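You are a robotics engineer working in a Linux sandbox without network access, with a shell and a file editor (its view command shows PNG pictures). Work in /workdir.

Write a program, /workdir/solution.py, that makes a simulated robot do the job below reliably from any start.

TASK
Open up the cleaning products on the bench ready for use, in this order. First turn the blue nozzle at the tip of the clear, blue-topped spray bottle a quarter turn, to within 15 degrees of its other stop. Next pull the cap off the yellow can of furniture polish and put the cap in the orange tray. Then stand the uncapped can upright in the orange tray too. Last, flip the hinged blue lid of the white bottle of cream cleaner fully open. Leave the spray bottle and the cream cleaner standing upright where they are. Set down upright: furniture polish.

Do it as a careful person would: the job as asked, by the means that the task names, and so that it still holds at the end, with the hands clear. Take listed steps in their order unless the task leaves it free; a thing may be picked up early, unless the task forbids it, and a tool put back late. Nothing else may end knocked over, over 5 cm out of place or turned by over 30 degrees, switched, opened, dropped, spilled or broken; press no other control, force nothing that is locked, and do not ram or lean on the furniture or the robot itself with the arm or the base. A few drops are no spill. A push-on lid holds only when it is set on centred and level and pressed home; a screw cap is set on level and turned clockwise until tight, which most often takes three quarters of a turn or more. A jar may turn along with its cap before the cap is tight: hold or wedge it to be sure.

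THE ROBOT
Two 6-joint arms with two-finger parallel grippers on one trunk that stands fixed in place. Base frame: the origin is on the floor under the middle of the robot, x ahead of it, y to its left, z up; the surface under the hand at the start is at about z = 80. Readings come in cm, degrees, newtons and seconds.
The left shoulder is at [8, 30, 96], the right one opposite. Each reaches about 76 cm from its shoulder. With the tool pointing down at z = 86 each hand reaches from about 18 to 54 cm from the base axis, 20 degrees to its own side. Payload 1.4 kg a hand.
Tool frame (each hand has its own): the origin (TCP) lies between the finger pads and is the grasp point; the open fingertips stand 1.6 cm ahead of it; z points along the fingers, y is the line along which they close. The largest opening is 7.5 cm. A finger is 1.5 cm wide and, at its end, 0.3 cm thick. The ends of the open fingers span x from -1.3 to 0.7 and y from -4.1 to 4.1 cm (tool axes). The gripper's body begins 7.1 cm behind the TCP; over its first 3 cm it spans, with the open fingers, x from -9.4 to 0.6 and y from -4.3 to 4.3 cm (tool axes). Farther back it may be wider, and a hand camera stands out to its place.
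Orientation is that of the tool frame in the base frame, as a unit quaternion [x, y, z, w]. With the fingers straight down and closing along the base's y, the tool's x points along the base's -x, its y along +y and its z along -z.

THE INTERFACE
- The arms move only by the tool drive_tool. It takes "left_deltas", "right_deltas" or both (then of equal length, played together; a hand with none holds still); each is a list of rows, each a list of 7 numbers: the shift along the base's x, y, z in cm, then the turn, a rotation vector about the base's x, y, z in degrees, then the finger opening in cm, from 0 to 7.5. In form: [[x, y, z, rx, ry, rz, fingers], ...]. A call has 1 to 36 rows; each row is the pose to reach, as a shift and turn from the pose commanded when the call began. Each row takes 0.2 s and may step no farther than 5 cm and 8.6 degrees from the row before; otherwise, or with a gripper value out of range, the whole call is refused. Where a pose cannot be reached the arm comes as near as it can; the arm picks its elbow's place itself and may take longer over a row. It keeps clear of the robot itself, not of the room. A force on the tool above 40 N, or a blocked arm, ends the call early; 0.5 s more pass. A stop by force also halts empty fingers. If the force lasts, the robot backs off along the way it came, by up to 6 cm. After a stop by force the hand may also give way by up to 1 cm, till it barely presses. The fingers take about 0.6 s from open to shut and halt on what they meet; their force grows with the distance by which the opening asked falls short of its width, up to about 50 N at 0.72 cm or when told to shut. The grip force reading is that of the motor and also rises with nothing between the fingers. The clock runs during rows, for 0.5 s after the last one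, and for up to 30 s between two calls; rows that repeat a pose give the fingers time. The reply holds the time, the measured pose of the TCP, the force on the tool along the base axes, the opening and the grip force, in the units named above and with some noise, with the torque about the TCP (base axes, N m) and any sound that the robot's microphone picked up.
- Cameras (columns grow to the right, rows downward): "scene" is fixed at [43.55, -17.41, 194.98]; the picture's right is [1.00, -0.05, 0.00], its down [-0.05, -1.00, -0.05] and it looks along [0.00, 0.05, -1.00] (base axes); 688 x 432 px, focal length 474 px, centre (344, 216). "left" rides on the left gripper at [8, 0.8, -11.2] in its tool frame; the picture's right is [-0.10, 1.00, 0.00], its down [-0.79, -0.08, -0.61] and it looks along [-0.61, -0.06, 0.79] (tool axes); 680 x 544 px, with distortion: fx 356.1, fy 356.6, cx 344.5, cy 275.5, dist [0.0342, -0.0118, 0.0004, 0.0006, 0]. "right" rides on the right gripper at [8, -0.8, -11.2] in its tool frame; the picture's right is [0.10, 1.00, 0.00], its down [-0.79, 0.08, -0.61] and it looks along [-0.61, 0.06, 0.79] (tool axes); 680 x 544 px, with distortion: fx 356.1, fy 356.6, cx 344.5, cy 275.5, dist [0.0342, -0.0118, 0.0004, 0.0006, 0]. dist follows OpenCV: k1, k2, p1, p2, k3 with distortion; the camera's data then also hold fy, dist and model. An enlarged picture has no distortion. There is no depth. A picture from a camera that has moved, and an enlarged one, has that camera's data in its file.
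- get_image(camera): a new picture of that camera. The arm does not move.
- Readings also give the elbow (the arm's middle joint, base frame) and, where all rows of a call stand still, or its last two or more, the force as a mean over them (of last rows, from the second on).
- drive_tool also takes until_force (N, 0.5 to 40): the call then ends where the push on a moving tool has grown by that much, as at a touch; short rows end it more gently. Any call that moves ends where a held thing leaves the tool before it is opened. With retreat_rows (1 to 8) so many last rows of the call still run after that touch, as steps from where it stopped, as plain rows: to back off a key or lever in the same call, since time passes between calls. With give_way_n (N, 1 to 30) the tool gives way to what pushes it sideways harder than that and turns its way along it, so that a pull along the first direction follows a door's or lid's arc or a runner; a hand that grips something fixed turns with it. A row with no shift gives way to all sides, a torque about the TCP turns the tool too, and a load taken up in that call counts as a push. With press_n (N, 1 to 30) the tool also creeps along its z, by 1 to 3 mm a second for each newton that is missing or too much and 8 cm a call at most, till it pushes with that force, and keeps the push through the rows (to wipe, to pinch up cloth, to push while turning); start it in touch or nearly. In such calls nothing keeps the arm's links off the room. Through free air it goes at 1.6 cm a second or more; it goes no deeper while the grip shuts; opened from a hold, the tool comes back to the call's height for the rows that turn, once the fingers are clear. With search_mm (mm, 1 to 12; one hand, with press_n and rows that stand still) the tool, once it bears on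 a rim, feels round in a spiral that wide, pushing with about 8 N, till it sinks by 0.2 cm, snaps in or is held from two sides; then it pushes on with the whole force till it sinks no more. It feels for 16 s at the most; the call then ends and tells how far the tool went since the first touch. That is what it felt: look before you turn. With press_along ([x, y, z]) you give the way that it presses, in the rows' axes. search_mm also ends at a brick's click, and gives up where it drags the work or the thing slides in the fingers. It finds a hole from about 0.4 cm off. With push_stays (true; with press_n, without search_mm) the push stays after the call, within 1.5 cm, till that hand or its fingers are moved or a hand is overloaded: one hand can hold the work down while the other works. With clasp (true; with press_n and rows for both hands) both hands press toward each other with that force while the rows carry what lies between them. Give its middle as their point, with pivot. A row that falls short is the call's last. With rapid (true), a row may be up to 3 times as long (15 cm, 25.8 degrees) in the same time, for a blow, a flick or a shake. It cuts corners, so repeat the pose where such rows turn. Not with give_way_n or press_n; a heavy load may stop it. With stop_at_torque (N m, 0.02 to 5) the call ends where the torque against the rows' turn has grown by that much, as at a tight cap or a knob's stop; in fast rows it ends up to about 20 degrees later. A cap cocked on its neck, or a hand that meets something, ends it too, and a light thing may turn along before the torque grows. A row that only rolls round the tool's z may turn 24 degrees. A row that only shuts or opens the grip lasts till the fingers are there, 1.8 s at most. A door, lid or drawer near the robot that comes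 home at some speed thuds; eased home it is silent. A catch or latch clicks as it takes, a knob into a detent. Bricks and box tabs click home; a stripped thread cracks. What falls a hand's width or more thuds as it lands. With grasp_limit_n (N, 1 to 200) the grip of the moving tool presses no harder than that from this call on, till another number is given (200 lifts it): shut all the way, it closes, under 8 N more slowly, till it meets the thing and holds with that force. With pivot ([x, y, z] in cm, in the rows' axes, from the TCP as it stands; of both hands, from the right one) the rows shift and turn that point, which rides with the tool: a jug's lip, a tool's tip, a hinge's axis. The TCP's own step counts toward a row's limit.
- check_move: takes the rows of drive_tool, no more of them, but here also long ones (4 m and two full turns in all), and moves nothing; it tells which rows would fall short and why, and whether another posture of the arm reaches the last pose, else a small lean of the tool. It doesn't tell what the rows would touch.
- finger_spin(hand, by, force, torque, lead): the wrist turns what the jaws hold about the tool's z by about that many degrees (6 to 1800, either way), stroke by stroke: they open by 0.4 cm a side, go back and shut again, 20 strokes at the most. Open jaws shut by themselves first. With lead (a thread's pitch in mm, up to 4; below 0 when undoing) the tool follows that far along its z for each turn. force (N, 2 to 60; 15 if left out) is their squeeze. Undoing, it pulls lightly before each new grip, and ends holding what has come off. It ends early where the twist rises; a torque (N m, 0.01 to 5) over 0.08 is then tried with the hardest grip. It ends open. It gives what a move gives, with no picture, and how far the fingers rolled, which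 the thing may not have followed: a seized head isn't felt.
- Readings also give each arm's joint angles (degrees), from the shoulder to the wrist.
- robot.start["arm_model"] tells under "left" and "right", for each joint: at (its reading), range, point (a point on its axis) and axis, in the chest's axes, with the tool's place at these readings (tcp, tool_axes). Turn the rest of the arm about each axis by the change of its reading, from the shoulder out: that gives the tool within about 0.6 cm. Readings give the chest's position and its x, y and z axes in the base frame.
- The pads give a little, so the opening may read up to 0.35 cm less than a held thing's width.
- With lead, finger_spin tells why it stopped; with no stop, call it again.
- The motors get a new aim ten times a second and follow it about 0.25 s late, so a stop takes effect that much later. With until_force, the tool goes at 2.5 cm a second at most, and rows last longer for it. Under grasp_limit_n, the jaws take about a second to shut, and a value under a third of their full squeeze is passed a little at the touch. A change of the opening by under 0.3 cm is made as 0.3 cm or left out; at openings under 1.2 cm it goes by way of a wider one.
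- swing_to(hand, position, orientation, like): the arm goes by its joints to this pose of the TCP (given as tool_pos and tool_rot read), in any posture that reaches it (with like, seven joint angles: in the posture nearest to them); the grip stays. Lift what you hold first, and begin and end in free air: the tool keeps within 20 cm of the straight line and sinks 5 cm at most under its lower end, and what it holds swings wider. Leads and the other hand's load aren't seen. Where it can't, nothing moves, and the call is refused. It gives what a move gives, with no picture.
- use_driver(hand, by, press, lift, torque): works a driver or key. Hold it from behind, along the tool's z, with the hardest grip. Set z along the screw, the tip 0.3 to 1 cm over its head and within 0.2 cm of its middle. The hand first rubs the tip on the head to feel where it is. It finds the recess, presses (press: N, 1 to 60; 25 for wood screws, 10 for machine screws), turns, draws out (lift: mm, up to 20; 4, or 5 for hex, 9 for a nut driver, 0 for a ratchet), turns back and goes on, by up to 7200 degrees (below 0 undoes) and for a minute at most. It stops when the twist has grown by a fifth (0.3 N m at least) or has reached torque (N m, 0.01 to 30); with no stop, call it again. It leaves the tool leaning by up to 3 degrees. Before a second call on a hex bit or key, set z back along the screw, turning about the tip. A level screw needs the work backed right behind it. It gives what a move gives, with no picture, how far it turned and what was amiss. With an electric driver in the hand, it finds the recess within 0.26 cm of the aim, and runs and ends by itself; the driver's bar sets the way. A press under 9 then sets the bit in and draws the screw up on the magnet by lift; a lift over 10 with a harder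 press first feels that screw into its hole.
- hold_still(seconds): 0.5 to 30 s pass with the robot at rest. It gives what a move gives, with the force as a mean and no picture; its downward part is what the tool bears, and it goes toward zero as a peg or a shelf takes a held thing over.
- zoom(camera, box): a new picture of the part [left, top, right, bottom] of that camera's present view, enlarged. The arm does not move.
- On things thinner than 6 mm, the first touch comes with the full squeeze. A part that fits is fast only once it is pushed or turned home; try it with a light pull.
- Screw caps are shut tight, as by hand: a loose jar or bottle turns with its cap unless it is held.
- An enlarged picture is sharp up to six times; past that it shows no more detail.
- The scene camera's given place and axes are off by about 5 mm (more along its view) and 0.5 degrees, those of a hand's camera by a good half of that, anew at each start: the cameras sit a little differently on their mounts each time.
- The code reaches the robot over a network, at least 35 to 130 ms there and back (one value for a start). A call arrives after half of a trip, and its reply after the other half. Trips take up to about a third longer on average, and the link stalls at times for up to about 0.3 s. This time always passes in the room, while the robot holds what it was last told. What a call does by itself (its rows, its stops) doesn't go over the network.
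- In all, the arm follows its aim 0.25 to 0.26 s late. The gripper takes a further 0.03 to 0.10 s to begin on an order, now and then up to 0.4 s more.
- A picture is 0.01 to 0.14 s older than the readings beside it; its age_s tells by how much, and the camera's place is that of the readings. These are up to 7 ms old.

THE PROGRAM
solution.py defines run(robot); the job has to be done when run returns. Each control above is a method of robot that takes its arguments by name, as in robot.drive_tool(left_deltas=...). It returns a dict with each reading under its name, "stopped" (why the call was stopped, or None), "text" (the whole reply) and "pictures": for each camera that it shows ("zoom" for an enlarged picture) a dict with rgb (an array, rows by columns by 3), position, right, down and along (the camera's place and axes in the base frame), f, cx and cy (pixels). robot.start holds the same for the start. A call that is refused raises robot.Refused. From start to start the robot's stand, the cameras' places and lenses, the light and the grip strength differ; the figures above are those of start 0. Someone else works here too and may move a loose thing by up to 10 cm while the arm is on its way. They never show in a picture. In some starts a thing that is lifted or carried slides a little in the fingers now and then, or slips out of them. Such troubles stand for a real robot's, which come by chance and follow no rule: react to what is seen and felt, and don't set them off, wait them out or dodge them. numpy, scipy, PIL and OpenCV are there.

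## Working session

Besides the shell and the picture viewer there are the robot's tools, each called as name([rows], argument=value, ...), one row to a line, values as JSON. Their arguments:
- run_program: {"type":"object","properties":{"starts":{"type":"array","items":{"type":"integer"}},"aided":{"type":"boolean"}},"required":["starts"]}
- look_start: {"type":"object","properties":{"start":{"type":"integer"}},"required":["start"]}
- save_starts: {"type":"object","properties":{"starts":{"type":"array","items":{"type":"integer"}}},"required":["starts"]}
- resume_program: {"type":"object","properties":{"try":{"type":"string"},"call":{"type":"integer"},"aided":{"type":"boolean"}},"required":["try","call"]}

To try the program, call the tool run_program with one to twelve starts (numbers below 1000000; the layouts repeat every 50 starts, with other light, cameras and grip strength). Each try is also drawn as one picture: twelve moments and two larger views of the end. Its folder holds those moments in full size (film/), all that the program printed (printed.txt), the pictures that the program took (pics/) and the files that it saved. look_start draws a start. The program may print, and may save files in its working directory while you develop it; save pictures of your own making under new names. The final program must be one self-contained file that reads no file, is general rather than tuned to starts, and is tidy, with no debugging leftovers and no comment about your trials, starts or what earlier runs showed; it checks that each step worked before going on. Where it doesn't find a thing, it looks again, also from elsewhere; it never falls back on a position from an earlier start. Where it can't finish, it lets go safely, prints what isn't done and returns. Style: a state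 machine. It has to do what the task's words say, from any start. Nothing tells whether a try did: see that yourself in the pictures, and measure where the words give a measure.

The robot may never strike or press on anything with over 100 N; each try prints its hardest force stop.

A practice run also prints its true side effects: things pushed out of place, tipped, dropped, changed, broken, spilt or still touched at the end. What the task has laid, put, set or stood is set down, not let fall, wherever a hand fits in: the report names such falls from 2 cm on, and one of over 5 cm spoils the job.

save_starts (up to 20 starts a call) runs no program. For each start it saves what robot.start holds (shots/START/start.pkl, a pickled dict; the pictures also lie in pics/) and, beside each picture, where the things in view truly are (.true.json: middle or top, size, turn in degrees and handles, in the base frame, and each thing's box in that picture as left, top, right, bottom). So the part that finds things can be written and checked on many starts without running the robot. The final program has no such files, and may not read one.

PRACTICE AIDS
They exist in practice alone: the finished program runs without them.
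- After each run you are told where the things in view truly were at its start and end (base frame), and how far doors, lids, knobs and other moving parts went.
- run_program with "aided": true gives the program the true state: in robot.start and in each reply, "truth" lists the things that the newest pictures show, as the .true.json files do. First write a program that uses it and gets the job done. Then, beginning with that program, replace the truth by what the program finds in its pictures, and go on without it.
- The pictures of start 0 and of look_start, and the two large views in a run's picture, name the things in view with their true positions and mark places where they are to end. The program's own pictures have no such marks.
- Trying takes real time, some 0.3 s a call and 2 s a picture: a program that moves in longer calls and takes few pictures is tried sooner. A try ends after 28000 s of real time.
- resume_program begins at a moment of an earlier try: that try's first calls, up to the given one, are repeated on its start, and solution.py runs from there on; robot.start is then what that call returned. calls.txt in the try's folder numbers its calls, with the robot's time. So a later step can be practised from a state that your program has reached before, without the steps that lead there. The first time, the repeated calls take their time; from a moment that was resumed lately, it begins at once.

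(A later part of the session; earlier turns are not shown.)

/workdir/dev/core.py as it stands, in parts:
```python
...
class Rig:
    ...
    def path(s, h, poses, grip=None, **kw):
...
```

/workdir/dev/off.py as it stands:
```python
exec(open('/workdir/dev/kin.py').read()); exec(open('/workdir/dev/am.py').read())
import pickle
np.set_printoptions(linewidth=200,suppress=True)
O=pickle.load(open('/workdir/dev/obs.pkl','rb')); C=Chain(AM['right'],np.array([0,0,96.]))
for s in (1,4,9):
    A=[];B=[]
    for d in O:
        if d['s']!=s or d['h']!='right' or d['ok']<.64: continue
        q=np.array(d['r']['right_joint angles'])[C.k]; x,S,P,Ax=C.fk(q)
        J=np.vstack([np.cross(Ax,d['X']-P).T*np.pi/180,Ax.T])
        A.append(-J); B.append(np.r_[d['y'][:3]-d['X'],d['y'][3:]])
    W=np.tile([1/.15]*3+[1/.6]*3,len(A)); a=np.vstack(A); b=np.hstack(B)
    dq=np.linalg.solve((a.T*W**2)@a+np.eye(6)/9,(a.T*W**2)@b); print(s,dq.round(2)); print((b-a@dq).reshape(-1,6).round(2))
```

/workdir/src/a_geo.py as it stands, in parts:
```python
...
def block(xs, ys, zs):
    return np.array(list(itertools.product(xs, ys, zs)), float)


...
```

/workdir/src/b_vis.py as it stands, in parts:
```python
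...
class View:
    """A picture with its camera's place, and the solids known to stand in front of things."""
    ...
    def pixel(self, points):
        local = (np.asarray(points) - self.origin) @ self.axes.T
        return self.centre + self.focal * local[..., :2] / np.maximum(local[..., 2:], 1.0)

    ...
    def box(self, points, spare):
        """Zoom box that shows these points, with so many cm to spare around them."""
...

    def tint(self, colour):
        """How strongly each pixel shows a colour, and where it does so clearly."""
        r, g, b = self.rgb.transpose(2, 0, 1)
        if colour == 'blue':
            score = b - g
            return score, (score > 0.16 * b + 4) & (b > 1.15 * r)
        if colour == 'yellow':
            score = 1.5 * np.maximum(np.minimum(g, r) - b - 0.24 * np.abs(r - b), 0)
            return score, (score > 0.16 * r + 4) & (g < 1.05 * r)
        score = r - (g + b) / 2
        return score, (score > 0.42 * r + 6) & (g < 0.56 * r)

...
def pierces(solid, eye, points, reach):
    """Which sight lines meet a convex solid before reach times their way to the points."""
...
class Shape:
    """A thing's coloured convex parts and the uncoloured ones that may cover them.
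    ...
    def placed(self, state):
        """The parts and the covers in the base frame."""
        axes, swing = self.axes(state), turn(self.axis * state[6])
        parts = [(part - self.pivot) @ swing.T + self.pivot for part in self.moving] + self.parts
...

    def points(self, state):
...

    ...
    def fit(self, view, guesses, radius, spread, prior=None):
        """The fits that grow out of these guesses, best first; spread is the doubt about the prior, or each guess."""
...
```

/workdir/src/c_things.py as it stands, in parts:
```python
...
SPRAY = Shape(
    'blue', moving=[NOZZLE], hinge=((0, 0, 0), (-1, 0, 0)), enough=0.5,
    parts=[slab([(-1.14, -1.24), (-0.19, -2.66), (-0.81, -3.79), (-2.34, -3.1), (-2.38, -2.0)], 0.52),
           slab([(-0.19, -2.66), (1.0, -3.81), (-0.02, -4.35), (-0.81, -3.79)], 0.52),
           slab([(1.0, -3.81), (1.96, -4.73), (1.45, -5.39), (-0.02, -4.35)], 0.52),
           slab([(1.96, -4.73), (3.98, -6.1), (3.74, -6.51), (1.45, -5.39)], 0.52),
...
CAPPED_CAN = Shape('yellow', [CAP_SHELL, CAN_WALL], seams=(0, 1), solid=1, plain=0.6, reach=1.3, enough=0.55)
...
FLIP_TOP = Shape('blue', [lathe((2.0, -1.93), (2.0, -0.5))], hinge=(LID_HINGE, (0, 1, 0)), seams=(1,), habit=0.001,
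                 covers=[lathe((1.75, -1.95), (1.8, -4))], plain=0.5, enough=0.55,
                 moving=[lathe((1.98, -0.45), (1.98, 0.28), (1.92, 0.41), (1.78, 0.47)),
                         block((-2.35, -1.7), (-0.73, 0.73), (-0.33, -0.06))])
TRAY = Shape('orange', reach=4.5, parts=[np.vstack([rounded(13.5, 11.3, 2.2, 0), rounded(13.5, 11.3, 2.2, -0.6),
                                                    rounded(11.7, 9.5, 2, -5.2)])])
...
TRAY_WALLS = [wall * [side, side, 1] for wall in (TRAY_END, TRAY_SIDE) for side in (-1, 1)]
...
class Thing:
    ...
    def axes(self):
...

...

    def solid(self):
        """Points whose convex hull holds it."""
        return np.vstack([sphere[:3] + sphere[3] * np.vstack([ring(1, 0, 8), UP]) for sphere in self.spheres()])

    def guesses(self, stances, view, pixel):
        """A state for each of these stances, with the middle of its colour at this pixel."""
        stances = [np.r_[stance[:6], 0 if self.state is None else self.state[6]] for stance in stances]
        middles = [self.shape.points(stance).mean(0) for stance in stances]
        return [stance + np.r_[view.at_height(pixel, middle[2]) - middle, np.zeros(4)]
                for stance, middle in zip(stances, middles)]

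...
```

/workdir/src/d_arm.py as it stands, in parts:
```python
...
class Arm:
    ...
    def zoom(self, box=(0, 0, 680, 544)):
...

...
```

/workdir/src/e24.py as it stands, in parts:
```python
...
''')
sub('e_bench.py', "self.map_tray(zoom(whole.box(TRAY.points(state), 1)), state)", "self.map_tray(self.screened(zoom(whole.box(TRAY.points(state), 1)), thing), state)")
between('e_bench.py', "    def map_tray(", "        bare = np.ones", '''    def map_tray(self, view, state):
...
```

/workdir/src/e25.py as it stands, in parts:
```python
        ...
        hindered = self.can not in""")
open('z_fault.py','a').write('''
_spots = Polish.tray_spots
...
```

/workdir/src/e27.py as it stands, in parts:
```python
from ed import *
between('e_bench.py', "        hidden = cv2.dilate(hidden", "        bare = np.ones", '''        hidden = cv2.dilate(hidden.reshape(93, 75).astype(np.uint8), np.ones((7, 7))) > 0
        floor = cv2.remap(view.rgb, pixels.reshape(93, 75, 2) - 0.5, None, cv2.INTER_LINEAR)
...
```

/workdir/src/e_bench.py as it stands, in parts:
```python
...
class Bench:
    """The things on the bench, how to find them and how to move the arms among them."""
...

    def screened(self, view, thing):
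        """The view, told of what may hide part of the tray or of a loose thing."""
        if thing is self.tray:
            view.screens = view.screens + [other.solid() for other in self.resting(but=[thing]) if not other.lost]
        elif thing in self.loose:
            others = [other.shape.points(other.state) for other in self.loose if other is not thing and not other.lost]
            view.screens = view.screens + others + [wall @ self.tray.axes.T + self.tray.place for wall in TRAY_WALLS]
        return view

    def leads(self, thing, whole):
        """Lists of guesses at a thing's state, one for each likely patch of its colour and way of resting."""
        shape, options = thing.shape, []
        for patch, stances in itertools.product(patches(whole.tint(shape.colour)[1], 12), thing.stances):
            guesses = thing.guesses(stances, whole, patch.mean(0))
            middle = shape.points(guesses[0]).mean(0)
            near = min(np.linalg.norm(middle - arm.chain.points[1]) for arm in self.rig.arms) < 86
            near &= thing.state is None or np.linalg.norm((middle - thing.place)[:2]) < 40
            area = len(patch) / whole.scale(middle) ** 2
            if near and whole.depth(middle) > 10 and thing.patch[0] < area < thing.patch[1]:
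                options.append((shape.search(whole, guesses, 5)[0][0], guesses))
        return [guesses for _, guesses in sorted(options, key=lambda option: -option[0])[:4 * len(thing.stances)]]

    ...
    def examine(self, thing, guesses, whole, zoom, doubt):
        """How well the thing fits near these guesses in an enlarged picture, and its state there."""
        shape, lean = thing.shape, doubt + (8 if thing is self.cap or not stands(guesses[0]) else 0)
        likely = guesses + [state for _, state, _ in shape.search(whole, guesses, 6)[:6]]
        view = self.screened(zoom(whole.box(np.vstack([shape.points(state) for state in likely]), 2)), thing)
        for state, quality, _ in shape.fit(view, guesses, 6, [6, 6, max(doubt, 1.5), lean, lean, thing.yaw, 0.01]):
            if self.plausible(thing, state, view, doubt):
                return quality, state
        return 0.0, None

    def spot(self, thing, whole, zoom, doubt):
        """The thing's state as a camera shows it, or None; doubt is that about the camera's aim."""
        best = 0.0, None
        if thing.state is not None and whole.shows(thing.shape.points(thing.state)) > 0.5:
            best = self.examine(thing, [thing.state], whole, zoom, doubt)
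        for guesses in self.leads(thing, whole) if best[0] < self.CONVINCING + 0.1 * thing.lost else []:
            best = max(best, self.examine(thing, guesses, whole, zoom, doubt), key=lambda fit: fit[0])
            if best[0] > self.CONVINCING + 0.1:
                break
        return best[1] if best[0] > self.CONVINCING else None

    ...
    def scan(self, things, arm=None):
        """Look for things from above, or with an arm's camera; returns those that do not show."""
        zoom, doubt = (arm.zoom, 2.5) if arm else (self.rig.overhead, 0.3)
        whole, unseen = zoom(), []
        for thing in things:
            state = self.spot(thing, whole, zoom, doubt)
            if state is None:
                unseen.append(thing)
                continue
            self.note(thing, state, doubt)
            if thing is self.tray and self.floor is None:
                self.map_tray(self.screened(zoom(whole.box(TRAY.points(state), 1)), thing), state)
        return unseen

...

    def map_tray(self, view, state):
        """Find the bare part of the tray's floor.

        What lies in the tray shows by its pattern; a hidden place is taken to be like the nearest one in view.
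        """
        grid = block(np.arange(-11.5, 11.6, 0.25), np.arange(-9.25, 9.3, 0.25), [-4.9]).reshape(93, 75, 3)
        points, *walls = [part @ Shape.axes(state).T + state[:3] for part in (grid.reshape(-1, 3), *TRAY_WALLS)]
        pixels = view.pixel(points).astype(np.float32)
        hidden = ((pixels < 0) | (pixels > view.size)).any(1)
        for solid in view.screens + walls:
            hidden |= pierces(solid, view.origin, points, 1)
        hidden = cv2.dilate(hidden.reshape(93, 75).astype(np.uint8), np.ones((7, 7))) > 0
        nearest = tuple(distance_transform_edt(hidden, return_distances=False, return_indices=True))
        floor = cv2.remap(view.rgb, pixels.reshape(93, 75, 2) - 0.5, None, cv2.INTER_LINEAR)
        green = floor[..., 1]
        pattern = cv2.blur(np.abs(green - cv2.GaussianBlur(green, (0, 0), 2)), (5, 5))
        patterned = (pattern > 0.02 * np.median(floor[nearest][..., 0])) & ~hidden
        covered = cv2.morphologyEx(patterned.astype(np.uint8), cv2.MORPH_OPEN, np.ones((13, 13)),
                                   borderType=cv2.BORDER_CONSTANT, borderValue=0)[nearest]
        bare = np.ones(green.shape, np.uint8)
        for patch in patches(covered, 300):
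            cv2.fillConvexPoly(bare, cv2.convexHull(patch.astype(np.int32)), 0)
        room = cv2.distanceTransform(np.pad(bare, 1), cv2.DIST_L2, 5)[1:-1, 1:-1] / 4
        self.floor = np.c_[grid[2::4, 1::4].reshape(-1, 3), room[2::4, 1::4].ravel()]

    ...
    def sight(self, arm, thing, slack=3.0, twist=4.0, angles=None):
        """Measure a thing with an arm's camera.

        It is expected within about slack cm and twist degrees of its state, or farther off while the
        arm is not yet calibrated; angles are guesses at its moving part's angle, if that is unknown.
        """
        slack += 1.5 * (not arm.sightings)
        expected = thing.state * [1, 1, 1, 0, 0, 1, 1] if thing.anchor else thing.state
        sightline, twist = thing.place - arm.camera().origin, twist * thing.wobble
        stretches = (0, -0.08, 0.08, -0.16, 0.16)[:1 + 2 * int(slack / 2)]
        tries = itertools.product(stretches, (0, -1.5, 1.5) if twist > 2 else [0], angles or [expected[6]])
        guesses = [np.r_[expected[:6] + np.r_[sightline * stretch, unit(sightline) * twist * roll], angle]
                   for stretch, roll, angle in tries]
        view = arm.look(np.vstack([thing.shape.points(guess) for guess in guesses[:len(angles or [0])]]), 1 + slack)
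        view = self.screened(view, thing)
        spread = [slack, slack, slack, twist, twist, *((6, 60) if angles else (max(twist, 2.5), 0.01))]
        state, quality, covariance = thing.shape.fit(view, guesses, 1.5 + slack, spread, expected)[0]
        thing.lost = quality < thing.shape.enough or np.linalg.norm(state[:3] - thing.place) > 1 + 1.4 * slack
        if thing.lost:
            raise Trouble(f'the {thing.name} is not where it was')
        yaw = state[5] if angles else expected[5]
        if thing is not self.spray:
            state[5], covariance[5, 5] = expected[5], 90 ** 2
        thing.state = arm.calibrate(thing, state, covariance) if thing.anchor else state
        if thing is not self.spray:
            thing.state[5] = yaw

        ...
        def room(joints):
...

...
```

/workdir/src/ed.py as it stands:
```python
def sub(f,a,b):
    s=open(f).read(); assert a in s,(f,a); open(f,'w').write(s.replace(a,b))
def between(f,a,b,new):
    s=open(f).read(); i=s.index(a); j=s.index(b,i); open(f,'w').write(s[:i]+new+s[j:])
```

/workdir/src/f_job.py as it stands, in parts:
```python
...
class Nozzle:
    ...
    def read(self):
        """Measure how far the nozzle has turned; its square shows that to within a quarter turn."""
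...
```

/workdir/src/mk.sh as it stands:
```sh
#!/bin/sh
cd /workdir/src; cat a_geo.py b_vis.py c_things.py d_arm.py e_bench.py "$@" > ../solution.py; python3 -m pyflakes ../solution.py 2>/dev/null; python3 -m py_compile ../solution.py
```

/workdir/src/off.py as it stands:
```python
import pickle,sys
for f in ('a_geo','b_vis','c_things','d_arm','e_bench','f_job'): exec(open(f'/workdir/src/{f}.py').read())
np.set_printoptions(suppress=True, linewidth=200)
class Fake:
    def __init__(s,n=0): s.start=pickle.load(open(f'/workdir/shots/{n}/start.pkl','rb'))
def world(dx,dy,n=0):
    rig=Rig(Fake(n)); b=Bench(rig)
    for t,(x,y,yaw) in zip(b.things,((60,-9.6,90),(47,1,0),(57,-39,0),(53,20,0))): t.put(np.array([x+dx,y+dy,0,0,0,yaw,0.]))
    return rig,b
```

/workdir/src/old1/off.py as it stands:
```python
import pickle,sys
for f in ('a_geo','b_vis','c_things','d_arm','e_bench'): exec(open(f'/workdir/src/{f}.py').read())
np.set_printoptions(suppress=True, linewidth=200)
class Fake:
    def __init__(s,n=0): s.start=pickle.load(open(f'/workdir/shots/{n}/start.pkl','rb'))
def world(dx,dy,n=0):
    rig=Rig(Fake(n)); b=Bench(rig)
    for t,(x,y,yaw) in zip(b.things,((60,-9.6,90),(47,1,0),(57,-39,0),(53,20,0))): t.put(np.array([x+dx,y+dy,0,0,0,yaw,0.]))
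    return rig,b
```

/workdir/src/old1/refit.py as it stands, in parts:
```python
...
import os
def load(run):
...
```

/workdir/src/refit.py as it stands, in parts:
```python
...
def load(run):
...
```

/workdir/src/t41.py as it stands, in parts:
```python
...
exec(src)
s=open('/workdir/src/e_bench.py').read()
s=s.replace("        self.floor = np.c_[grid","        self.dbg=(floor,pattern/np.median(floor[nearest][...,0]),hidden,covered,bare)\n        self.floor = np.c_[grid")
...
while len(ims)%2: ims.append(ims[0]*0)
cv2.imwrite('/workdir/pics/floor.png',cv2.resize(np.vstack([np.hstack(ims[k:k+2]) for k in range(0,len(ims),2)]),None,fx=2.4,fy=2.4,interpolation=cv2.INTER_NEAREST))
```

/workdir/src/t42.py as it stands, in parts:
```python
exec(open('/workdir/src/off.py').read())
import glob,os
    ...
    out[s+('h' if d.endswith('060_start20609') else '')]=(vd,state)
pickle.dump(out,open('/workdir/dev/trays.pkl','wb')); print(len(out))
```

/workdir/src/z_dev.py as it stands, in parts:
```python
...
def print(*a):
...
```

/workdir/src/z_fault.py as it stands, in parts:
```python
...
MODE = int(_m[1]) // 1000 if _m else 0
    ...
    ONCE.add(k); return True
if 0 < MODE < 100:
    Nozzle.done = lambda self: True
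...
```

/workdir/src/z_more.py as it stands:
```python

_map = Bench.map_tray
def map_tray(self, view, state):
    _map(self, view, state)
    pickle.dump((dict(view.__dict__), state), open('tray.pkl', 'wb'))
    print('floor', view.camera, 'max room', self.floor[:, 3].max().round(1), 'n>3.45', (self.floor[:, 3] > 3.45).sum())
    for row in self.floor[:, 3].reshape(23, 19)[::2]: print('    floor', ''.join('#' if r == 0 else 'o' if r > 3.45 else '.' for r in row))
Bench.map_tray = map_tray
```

```bash
cd /workdir/src; cat > e28.py <<'E'
from ed import *
between('e_bench.py', "    def map_tray(", "        bare = np.ones", '''    def map_tray(self, view, state):
        """Find the bare part of the tray's floor.

        What lies in the tray shows by its pattern; a hidden place is taken to be like the nearest one in view.
        """
        grid = block(np.arange(-11.5, 11.6, 0.25), np.arange(-9.25, 9.3, 0.25), [-4.9])
        points, *walls = [part @ Shape.axes(state).T + state[:3] for part in (grid, *TRAY_WALLS)]
        pixels = view.pixel(points).astype(np.float32)
        hidden = ((pixels < 0) | (pixels > view.size)).any(1)
        for solid in view.screens + walls:
            hidden |= pierces(solid, view.origin, points, 1)
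        hidden = cv2.dilate(hidden.reshape(93, 75).astype(np.uint8), np.ones((7, 7))) > 0
        floor = cv2.remap(view.rgb, pixels.reshape(93, 75, 2) - 0.5, None, cv2.INTER_LINEAR)
        smooth = cv2.GaussianBlur(floor, (0, 0), 2)
        patterned = ~hidden & (cv2.blur(np.abs(floor - smooth)[..., 1], (5, 5)) > 0.028 * smooth[..., 0])
        covered = cv2.morphologyEx(patterned.astype(np.uint8), cv2.MORPH_OPEN, np.ones((17, 17)),
                                   borderType=cv2.BORDER_CONSTANT, borderValue=0)
        covered = covered[tuple(distance_transform_edt(hidden, return_distances=False, return_indices=True))]
''')
sub('e_bench.py', "np.ones(green.shape, np.uint8)", "np.ones_like(covered)")
sub('e_bench.py', "np.c_[grid[2::4, 1::4].reshape(-1, 3), room[2::4, 1::4].ravel()]", "np.dstack([grid.reshape(93, 75, 3), room])[2::4, 1::4].reshape(-1, 4)")
E
python3 e28.py
cat > t44.py <<'E'
exec(open('/workdir/src/off.py').read())
s=open('/workdir/src/e_bench.py').read()
exec(s.replace("        self.floor = np.dstack","        self.dbg=(floor,bare)\n        self.floor = np.dstack"))
T=pickle.load(open('/workdir/dev/trays.pkl','rb')); rig,b=world(0,0); ims=[]; N=[]
for s,(vd,state) in T.items():
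    view=View.__new__(View); view.__dict__.update(vd); view.rgb=view.rgb.astype(np.float32)
    b.map_tray(view,state); floor,bare=b.dbg; N.append(int((b.floor[:,3]>3.45).sum()))
    im=floor.clip(0,255).astype(np.uint8)[...,::-1].copy(); e=cv2.dilate(bare,np.ones((3,3)))>bare; im[e]=(0,255,0); ims.append(np.pad(im,((1,1),(1,1),(0,0))))
print(sorted(N))
while len(ims)%13: ims.append(ims[0]*0)
cv2.imwrite('/workdir/pics/floor.png',np.vstack([np.hstack(ims[k:k+13]) for k in range(0,len(ims),13)]))
E
python3 t44.py
```

```text
[42, 44, 52, 52, 52, 52, 52, 52, 52, 52, 52, 52, 52, 53, 53, 53, 53, 53, 53, 53, 53, 53, 53, 53, 54, 54, 54, 54, 54, 54, 54, 54, 54, 54, 54, 55, 55, 55, 55, 55, 55, 55, 55, 55, 55, 55, 55, 55, 55, 55, 55, 55, 55, 55, 55, 55, 56, 56, 56, 56, 56, 56, 56, 57]
```

View /workdir/pics/floor.png

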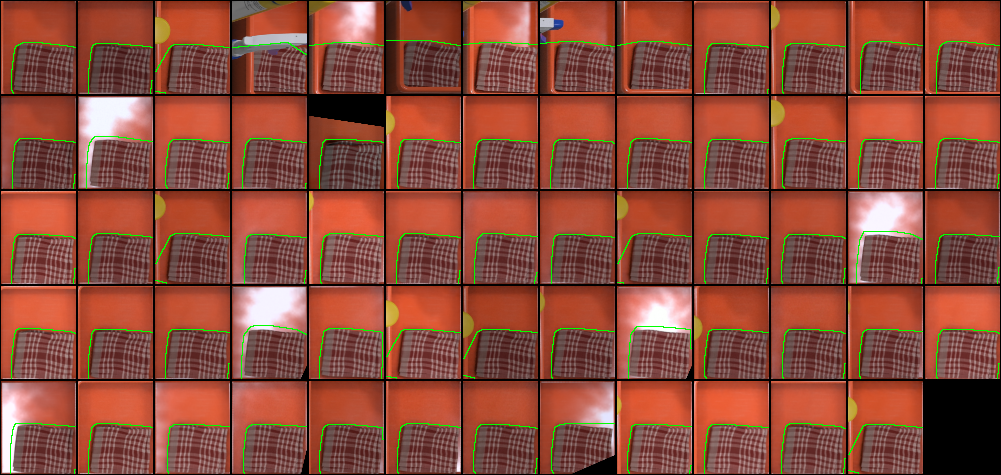

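```bash
cd /workdir; for s in 100219 20609 100059 100249; do echo == $s; grep -E "fit[0-9]+ \w+ scene q 0.[6-9]" runs/064_start$s/out.txt | head -4 | cut -c1-110; done; sed -n '/STATE STOW_CAP/,/STATE LID/p' runs/064_start100219/out.txt | grep -E "STATE|T .*(tray|can|cap)|plan_l|release|TRAY" | cut -c1-150;  sed -n '/STATE STOW_CAP/,/STATE LID/p' runs/064_start20609/out.txt | grep -E "STATE|T .*(tray|can|cap)|plan_l|release|TRAY" | cut -c1-150
```

```text
== 100219
  fit1 SPRAY scene q 0.85 [ 55.54   0.97 106.78  -0.08  -0.02  88.84   0.  ]
  fit3 CAPPED_CAN scene q 0.60 [43.16 11.09 99.74  0.01 -0.01  0.    0.  ]
  fit4 FLIP_TOP scene q 0.97 [ 52.49 -28.76 101.69   0.01   0.    -1.93   0.  ]
  fit5 TRAY scene q 0.65 [48.83 30.91 85.34 -0.04 -0.04 -0.33  0.  ]
== 20609
  fit1 SPRAY scene q 0.92 [ 55.45   0.81 106.35  -0.01  -0.02  89.54   0.  ]
  fit2 CAPPED_CAN scene q 0.80 [42.24 12.27 98.35  0.06 -0.14 -0.    0.  ]
  fit3 FLIP_TOP scene q 0.96 [ 52.27 -28.81 101.03   0.01  -0.01  -1.96   0.  ]
  fit4 TRAY scene q 0.74 [48.78 30.26 85.26  0.02 -0.1  -0.3   0.  ]
== 100059
  fit1 SPRAY scene q 0.93 [ 54.87   0.02 106.1   -0.08  -0.04  89.41  -0.  ]
  fit2 CAPPED_CAN scene q 0.70 [41.44 11.24 98.03 -0.   -0.   -0.    0.  ]
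  fit3 FLIP_TOP scene q 0.95 [ 51.92 -29.64 100.98  -0.    -0.    -1.87   0.  ]
  fit4 TRAY scene q 0.76 [47.98 29.51 84.91 -0.   -0.02 -0.04  0.  ]
== 100249
  fit1 SPRAY scene q 0.90 [ 54.08   0.69 106.29  -0.03   0.03  90.04  -0.  ]
  fit2 CAPPED_CAN scene q 0.74 [40.56 11.85 98.23 -0.09  0.15  0.    0.  ]
  fit3 FLIP_TOP scene q 0.95 [ 51.34 -29.14 101.36  -0.02   0.01  -1.32   0.  ]
  fit4 TRAY scene q 0.72 [46.99 29.83 85.95  0.03  0.11  0.16  0.  ]
STATE STOW_CAP
  plan_landing (array([42.88016915, 33.87268861, 80.4       ]), np.float64(-15.0458128086539))
   T cap=[42.2, 33.0, 90.1]/0
   T cap=[42.4, 33.0, 84.5]/1
  release 
   T cap=[42.8, 32.9, 83.0]/0 tray=[48.5, 30.0, 82.6]/0
STATE SURVEY
  fit44 TRAY scene q 0.67 [49.34 30.88 85.38 -0.05 -0.05 -0.7   0.  ]
STATE STOW_CAN
   T can=[41.7, 11.1, 96.6]/0
  plan_landing (array([42.29114585, 26.96190104, 80.4       ]), np.float64(64.76114358873211))
   T can=[41.9, 26.2, 96.7]/1
   T can=[41.7, 26.1, 90.8]/1
  release 
   T can=[42.0, 26.3, 90.1]/0
STATE SURVEY
  fit54 TRAY scene q 0.79 [48.51 31.4  85.02 -0.03 -0.06 -0.69  0.  ]
STATE LID
STATE STOW_CAP
  plan_landing (array([42.79788159, 33.25625949, 80.4       ]), np.float64(-5.013312151439536))
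   T cap=[41.9, 32.4, 90.3]/2
   T cap=[41.6, 32.4, 84.6]/3
  release 
   T cap=[42.5, 32.1, 83.0]/0 tray=[48.4, 30.0, 82.6]/0
STATE SURVEY
  fit38 TRAY scene q 0.59 [49.16 30.64 85.05 -0.01 -0.08 -0.57  0.  ]
  fit39 TRAY scene q 0.59 [49.15 30.68 85.03 -0.01 -0.08 -0.57  0.  ]
STATE STOW_CAN
   T can=[41.7, 11.3, 96.7]/1
  plan_landing (array([42.76458619, 26.25633867, 80.4       ]), np.float64(74.9845903572088))
   T can=[42.2, 25.2, 96.3]/1
   T can=[42.2, 25.3, 90.7]/1
  release 
   T can=[42.6, 25.4, 90.1]/0
STATE SURVEY
  fit65 TRAY scene q 0.67 [49.16 30.58 85.09 -0.01 -0.08 -0.63  0.  ]
STATE LID
```

```bash
cd /workdir/src; cat > t45.py <<'E'
import os; os.environ['OPENBLAS_NUM_THREADS']='1'
exec(open('/workdir/src/refit.py').read().split("if __name__")[0])
import glob
from multiprocessing import Pool
names=dict(SPRAY='blue nozzle',CAPPED_CAN='lid',FLIP_TOP='cream cleaner flip lid',TRAY='plastic tray')
def one(d):
    F=load(d); out={}
    for f in F[:9]:
        if f['name'] in names and f['view'].get('camera')=='scene' and f['out'][1]>0.58 and f['name'] not in out and names[f['name']] in f['truth']:
            t=np.array(f['truth'][names[f['name']]]['centre'][:2]); r=[]
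            for z in (1.5,0.5,0.25):
                sp=list(f['spread']); sp[2]=z; o=globals()[f['name']].fit(f['v'],f['guesses'],f['radius'],sp)[0]
                r.append(np.r_[o[0][:2]-t,o[1]])
            out[f['name']]=r
    if len(out)<4: return d,None
    a=np.array([out[n] for n in names])
    return d,(np.linalg.norm(a[...,:2]-a[...,:2].mean(0),axis=2),a[...,2])
runs=[os.path.basename(d) for d in sorted(glob.glob('/workdir/runs/06[14]_*'))]
with Pool(4) as p:
    for d,r in p.map(one,runs):
        if r: print(d[9:].ljust(7),'err',*[r[0][:,k].round(2) for k in range(3)],'q',*[r[1][:,k].round(2) for k in (0,2)])
E
nproc; time python3 t45.py
```

```text
2
1631    err [0.05 0.09 0.12 0.09] [0.03 0.07 0.1  0.06] [0.02 0.08 0.1  0.06] q [0.94 0.77 0.93 0.96] [0.93 0.72 0.93 0.96]
20100   err [0.04 0.08 0.15 0.13] [0.04 0.09 0.09 0.06] [0.04 0.08 0.07 0.07] q [0.93 0.7  0.9  0.99] [0.92 0.72 0.9  0.99]
20609   err [0.12 0.76 0.38 0.44] [0.07 0.6  0.33 0.4 ] [0.04 0.3  0.28 0.32] q [0.92 0.8  0.96 0.74] [0.91 0.74 0.96 0.74]
20831   err [0.1  0.12 0.31 0.22] [0.08 0.11 0.31 0.23] [0.07 0.11 0.3  0.23] q [0.92 0.89 0.96 0.97] [0.92 0.89 0.96 0.96]
20914   err [0.11 0.14 0.23 0.2 ] [0.01 0.08 0.23 0.13] [0.01 0.08 0.26 0.18] q [0.96 0.71 0.93 0.93] [0.91 0.7  0.87 0.88]
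359     err [0.08 0.06 0.18 0.2 ] [0.1  0.03 0.2  0.15] [0.1  0.03 0.18 0.11] q [0.96 0.68 0.95 0.99] [0.96 0.69 0.94 0.99]
649     err [0.17 0.66 0.29 0.31] [0.13 0.25 0.13 0.26] [0.18 0.01 0.1  0.27] q [0.94 0.68 0.95 0.72] [0.93 0.59 0.95 0.72]
703     err [0.18 0.06 0.12 0.08] [0.15 0.07 0.14 0.06] [0.1  0.12 0.19 0.03] q [0.91 0.7  0.91 0.94] [0.92 0.72 0.89 0.95]
727     err [0.04 0.1  0.24 0.16] [0.11 0.17 0.26 0.02] [0.09 0.16 0.29 0.14] q [0.93 0.76 0.87 0.99] [0.88 0.69 0.81 0.87]
747     err [0.08 0.07 0.06 0.06] [0.12 0.11 0.16 0.14] [0.94 0.79 0.99 2.65] q [0.91 0.67 0.96 0.7 ] [0.73 0.54 0.89 0.52]
100059  err [0.1  0.67 0.33 0.26] [0.06 0.46 0.21 0.22] [0.11 0.02 0.07 0.15] q [0.93 0.7  0.95 0.76] [0.9  0.61 0.95 0.75]
100159  err [0.21 0.64 0.48 0.41] [0.15 0.37 0.39 0.4 ] [0.11 0.06 0.32 0.4 ] q [0.89 0.66 0.95 0.71] [0.89 0.55 0.95 0.71]
100219  err [0.12 0.4  0.44 0.36] [0.07 0.37 0.46 0.37] [0.13 0.28 0.47 0.43] q [0.85 0.59 0.97 0.65] [0.81 0.58 0.94 0.64]
100249  err [0.12 0.77 0.49 0.38] [0.12 0.38 0.34 0.18] [0.1  0.18 0.31 0.18] q [0.9  0.74 0.95 0.72] [0.9  0.74 0.93 0.67]
20609   err [0.12 0.76 0.38 0.44] [0.07 0.6  0.33 0.4 ] [0.04 0.3  0.28 0.33] q [0.92 0.8  0.96 0.74] [0.91 0.74 0.96 0.74]
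30000   err [0.13 0.08 0.18 0.1 ] [0.1  0.1  0.19 0.09] [0.06 0.1  0.22 0.11] q [0.94 0.75 0.91 0.85] [0.94 0.75 0.91 0.83]
30003   err [0.07 0.07 0.13 0.12] [0.04 0.05 0.08 0.06] [0.03 0.05 0.06 0.03] q [0.96 0.79 0.9  0.99] [0.93 0.76 0.89 0.99]
30009   err [0.14 0.14 0.1  0.21] [0.12 0.07 0.08 0.21] [0.12 0.04 0.08 0.2 ] q [0.86 0.74 0.94 0.93] [0.86 0.75 0.94 0.93]
real	1m34.363s
user	2m44.957s
sys	0m6.074s
```

```bash
cd /workdir; grep -nE "CAP |OPEN_CAN|STATE|Could" runs/064_start20609/out.txt | sed -n '/STOW_CAN/,$p' | cut -c1-120 | awk '{k=$3 $4 $6; if (k!=p) print; p=k}' | tail -48
```

```text
175:  fit70 CAP scene q 0.39 [ 45.36  12.49  99.82 -28.23   0.27  -0.     0.  ]
176:  fit71 CAP scene q 0.46 [ 43.08  33.93  82.75 -23.2   86.77  -0.     0.  ]
177:  fit72 CAP scene q 0.50 [ 44.91  27.    87.11 -19.61  18.54  -0.     0.  ]
178:  fit73 CAP scene q 0.19 [45.26 33.   82.43 -1.81  0.83 -0.    0.  ]
179:STATE LID
181:  fit74 CAP scene q 0.68 [43.05 33.33 82.45  0.39  0.48 -0.    0.  ]
182:  fit75 CAP scene q 0.31 [ 36.53  39.15  82.82 -89.84  -0.24   0.     0.  ]
183:  fit76 CAP scene q 0.59 [39.97 34.06 87.07 20.39 24.94 -0.    0.  ]
184:  fit77 CAP scene q 0.00 [38.04 39.9  83.35  0.    0.    0.    0.  ]
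185:  fit78 CAP scene q 0.38 [ 45.35  12.56  99.79 -28.29   0.3   -0.     0.  ]
186:  fit79 CAP scene q 0.58 [42.91 33.14 82.81 -2.65 86.09  0.    0.  ]
187:  fit80 CAP scene q 0.44 [44.89 27.16 87.09 -0.32 19.58 -0.    0.  ]
188:  fit81 CAP scene q 0.18 [45.32 32.91 82.66  0.3   0.8   0.    0.  ]
189:  fit82 CAP scene q 0.68 [43.12 33.05 82.62  0.34  0.33  0.    0.  ]
190:  fit83 CAP scene q 0.59 [39.97 34.07 87.07 20.39 24.92 -0.    0.  ]
191:  fit84 CAP scene q 0.46 [ 36.63  40.69  82.95 -86.65  22.95  -0.     0.  ]
192:  fit85 CAP scene q 0.00 [38.12 39.94 83.35  0.    0.    0.    0.  ]
193:  fit86 CAP scene q 0.39 [44.49 18.84 98.8  59.98 -0.24  0.    0.  ]
194:  fit87 CAP scene q 0.58 [42.91 33.14 82.81 -2.63 86.11  0.    0.  ]
195:  fit88 CAP scene q 0.53 [ 44.91  27.01  87.1  -19.72  18.57  -0.     0.  ]
196:  fit89 CAP scene q 0.18 [45.45 32.51 82.69 -0.18  3.81 -0.    0.  ]
206:  fit93 CAP scene q 0.66 [43.12 33.05 82.62  0.39  0.36  0.    0.  ]
207:  fit94 CAP scene q 0.00 [ 37.98  41.85  82.93 -23.29  86.93   0.     0.  ]
208:  fit95 CAP scene q 0.55 [ 39.99  33.28  87.08 -20.69  26.09  -0.     0.  ]
209:  fit96 CAP scene q 0.00 [38.13 39.92 83.35  0.    0.    0.    0.  ]
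210:  fit97 CAP scene q 0.39 [44.43 19.05 98.68 59.73 -0.54  0.    0.  ]
211:  fit98 CAP scene q 0.32 [43.   34.11 82.76  0.51 90.45 -0.    0.  ]
212:  fit99 CAP scene q 0.49 [ 44.91  26.98  87.12 -19.51  18.54  -0.     0.  ]
213:  fit100 CAP scene q 0.20 [45.33 32.83 82.74  1.06  0.62 -0.    0.  ]
214:  fit101 CAP scene q 0.66 [43.12 33.03 82.63  0.4   0.35  0.    0.  ]
215:  fit102 CAP scene q 0.59 [39.97 34.07 87.07 20.4  24.98 -0.    0.  ]
216:  fit103 CAP scene q 0.00 [ 37.97  41.88  82.93 -23.29  86.93   0.     0.  ]
218:  fit105 CAP scene q 0.38 [ 45.46  12.41  99.9  -28.93   1.97  -0.     0.  ]
219:  fit106 CAP scene q 0.49 [ 42.7   33.61  82.74 -46.7   84.36   0.     0.  ]
221:  fit108 CAP scene q 0.19 [45.32 32.86 82.65  0.97  0.93 -0.    0.  ]
238:STATE SURVEY
240:  fit113 CAP scene q 0.68 [43.05 33.33 82.44  0.38  0.48 -0.    0.  ]
241:  fit114 CAP scene q 0.60 [39.94 33.23 86.99 20.39 25.57 -0.    0.  ]
242:  fit115 CAP scene q 0.49 [ 36.79  41.12  82.99 -86.55  22.8   -0.     0.  ]
243:  fit116 CAP scene q 0.00 [38.04 39.91 83.35  0.    0.    0.    0.  ]
244:  fit117 CAP scene q 0.37 [ 45.44  12.44  99.88 -28.95   2.04  -0.     0.  ]
245:  fit118 CAP scene q 0.45 [ 43.15  33.68  82.82 -22.93  86.82  -0.     0.  ]
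246:  fit119 CAP scene q 0.49 [ 44.91  26.97  87.12 -19.47  18.55  -0.     0.  ]
247:  fit120 CAP scene q 0.19 [45.24 32.62 82.67  1.84 -1.59 -0.    0.  ]
248:Could not look the bench over: the cap moved.
249:STATE RECOVER
254:  fit122 OPEN_CAN scene q 0.80 [43.13 26.2  99.1   0.54 -0.13 -0.    0.  ]
257:  fit125 CAP scene q 0.62 [39.9  32.59 86.93 20.35 25.88 -0.    0.  ]
```

```bash
cd /workdir/src; cat > e29.py <<'E'
from ed import *
between('c_things.py', "    def solid(self):", "    def guesses(self, stances", "")
sub('b_vis.py', '''    def tint(self, colour):''', '''    def hides(self, points, solids):
        """Which of these points lie outside the picture, or behind its screens or these solids."""
        pixels = self.pixel(points)
        behind = [pierces(solid, self.origin, points, 1) for solid in self.screens + solids]
        return np.any([((pixels < 0) | (pixels > self.size)).any(1)] + behind, 0)

    def tint(self, colour):''')
between('e_bench.py', "    def screened(", "    def leads(", '''    def screens(self, thing):
        """The convex solids that may hide part of the tray or of a loose thing."""
        if thing is not self.tray and thing not in self.loose:
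            return []
        others = [other for other in self.things if other not in (thing, self.tray) and not other.lost]
        solids = [np.vstack(sum(other.shape.placed(other.state), [])) for other in others]
        return solids if thing is self.tray else solids + self.tray_walls()

    def tray_walls(self):
        return [wall @ self.tray.axes.T + self.tray.place for wall in TRAY_WALLS]

''')
sub('e_bench.py', """        view = self.screened(zoom(whole.box(np.vstack([shape.points(state) for state in likely]), 2)), thing)
""", """        view = zoom(whole.box(np.vstack([shape.points(state) for state in likely]), 2))
        view.screens += self.screens(thing)
""")
sub('e_bench.py', "        view = self.screened(view, thing)\n", "        view.screens += self.screens(thing)\n")
sub('e_bench.py', "self.map_tray(self.screened(zoom(whole.box(TRAY.points(state), 1)), thing), state)", "self.map_tray(zoom(whole.box(TRAY.points(state), 1)), state)")
between('e_bench.py', "        points, *walls = [part", "        smooth = ", '''        points = grid @ Shape.axes(state).T + state[:3]
        hidden = view.hides(points, self.screens(self.tray) + self.tray_walls())
        hidden = cv2.dilate(hidden.reshape(93, 75).astype(np.uint8), np.ones((7, 7))) > 0
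        pixels = view.pixel(points).reshape(93, 75, 2).astype(np.float32) - 0.5
        floor = cv2.remap(view.rgb, pixels, None, cv2.INTER_LINEAR)
''')
sub('e_bench.py', '''        best = 0.0, None
        if thing.state is not None and whole''', '''        if thing in self.loose and not thing.lost:
            if whole.hides(thing.shape.points(thing.state), self.screens(thing)).mean() > 0.35:
                return None
        best = 0.0, None
        if thing.state is not None and whole''')
open('z_fault.py','a').write('''
_spot = Bench.spot
def spot(self, thing, whole, zoom, doubt):
    if doubt < 1 and (MODE == 40 and thing is self.can or MODE == 41): return None
    return _spot(self, thing, whole, zoom, doubt)
Bench.spot = spot
''')
sub('z_fault.py', "if 0 < MODE < 100:", "if 0 < MODE < 40:")
E
python3 e29.py; ./mk.sh f_job.py g_main.py z_dev.py z_more.py z_fault.py; sed -n '/def spot/,/def bench_spots/p' e_bench.py | head -75
```

```text
    def spot(self, thing, whole, zoom, doubt):
        """The thing's state as a camera shows it, or None; doubt is that about the camera's aim."""
        if thing in self.loose and not thing.lost:
            if whole.hides(thing.shape.points(thing.state), self.screens(thing)).mean() > 0.35:
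                return None
        best = 0.0, None
        if thing.state is not None and whole.shows(thing.shape.points(thing.state)) > 0.5:
            best = self.examine(thing, [thing.state], whole, zoom, doubt)
        for guesses in self.leads(thing, whole) if best[0] < self.CONVINCING + 0.1 * thing.lost else []:
            best = max(best, self.examine(thing, guesses, whole, zoom, doubt), key=lambda fit: fit[0])
            if best[0] > self.CONVINCING + 0.1:
                break
        return best[1] if best[0] > self.CONVINCING else None

    def note(self, thing, state, doubt):
        thing.state, thing.anchor, thing.lost = state, None, False
        if thing not in self.loose or thing is self.can and thing.stands and not self.in_tray(thing):
            thing.put(state, doubt)
        else:
            state[2] += max(0, BENCH - thing.shape.points(state)[:, 2].min())

    def scan(self, things, arm=None):
        """Look for things from above, or with an arm's camera; returns those that do not show."""
        zoom, doubt = (arm.zoom, 2.5) if arm else (self.rig.overhead, 0.3)
        whole, unseen = zoom(), []
        for thing in things:
            state = self.spot(thing, whole, zoom, doubt)
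            if state is None:
                unseen.append(thing)
                continue
            self.note(thing, state, doubt)
            if thing is self.tray and self.floor is None:
                self.map_tray(zoom(whole.box(TRAY.points(state), 1)), state)
        return unseen

    def seek(self, things):
        """Look for things once more from above, then with each hand's camera."""
        things = things and self.scan(things)
        for arm in self.rig.arms:
            if things:
                self.travel(arm, arm.solve(*self.LOOKOUTS[arm.side])[0])
                things = self.scan(things, arm)
                self.park(arm)

    def confirm(self):
        """Make sure from above, as far as the arms let it be seen, that nobody has moved anything."""
        whole, shifted = self.rig.overhead(), []
        for thing in self.resting(but=[self.can] if self.in_tray(self.can) else []):
            leeway = 1 + 2 * (thing.anchor[6] if thing.anchor else 1)
            match, state, _ = thing.shape.search(whole, [thing.state], 5)[0]
            if match < 0.3 or np.linalg.norm((state - thing.state)[:2]) > leeway:
                state = self.spot(thing, whole, self.rig.overhead, 0.3)
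            if state is not None and np.linalg.norm((state - thing.state)[:2]) > leeway:
                self.note(thing, state, 0.3)
                shifted.append(thing.name)
        if shifted:
            raise Trouble(f'the {" and the ".join(shifted)} moved')

    def map_tray(self, view, state):
        """Find the bare part of the tray's floor.

        What lies in the tray shows by its pattern; a hidden place is taken to be like the nearest one in view.
        """
        grid = block(np.arange(-11.5, 11.6, 0.25), np.arange(-9.25, 9.3, 0.25), [-4.9])
        points = grid @ Shape.axes(state).T + state[:3]
        hidden = view.hides(points, self.screens(self.tray) + self.tray_walls())
        hidden = cv2.dilate(hidden.reshape(93, 75).astype(np.uint8), np.ones((7, 7))) > 0
        pixels = view.pixel(points).reshape(93, 75, 2).astype(np.float32) - 0.5
        floor = cv2.remap(view.rgb, pixels, None, cv2.INTER_LINEAR)
        smooth = cv2.GaussianBlur(floor, (0, 0), 2)
        patterned = ~hidden & (cv2.blur(np.abs(floor - smooth)[..., 1], (5, 5)) > 0.028 * smooth[..., 0])
        covered = cv2.morphologyEx(patterned.astype(np.uint8), cv2.MORPH_OPEN, np.ones((17, 17)),
                                   borderType=cv2.BORDER_CONSTANT, borderValue=0)
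        covered = covered[tuple(distance_transform_edt(hidden, return_distances=False, return_indices=True))]
        bare = np.ones_like(covered)
```

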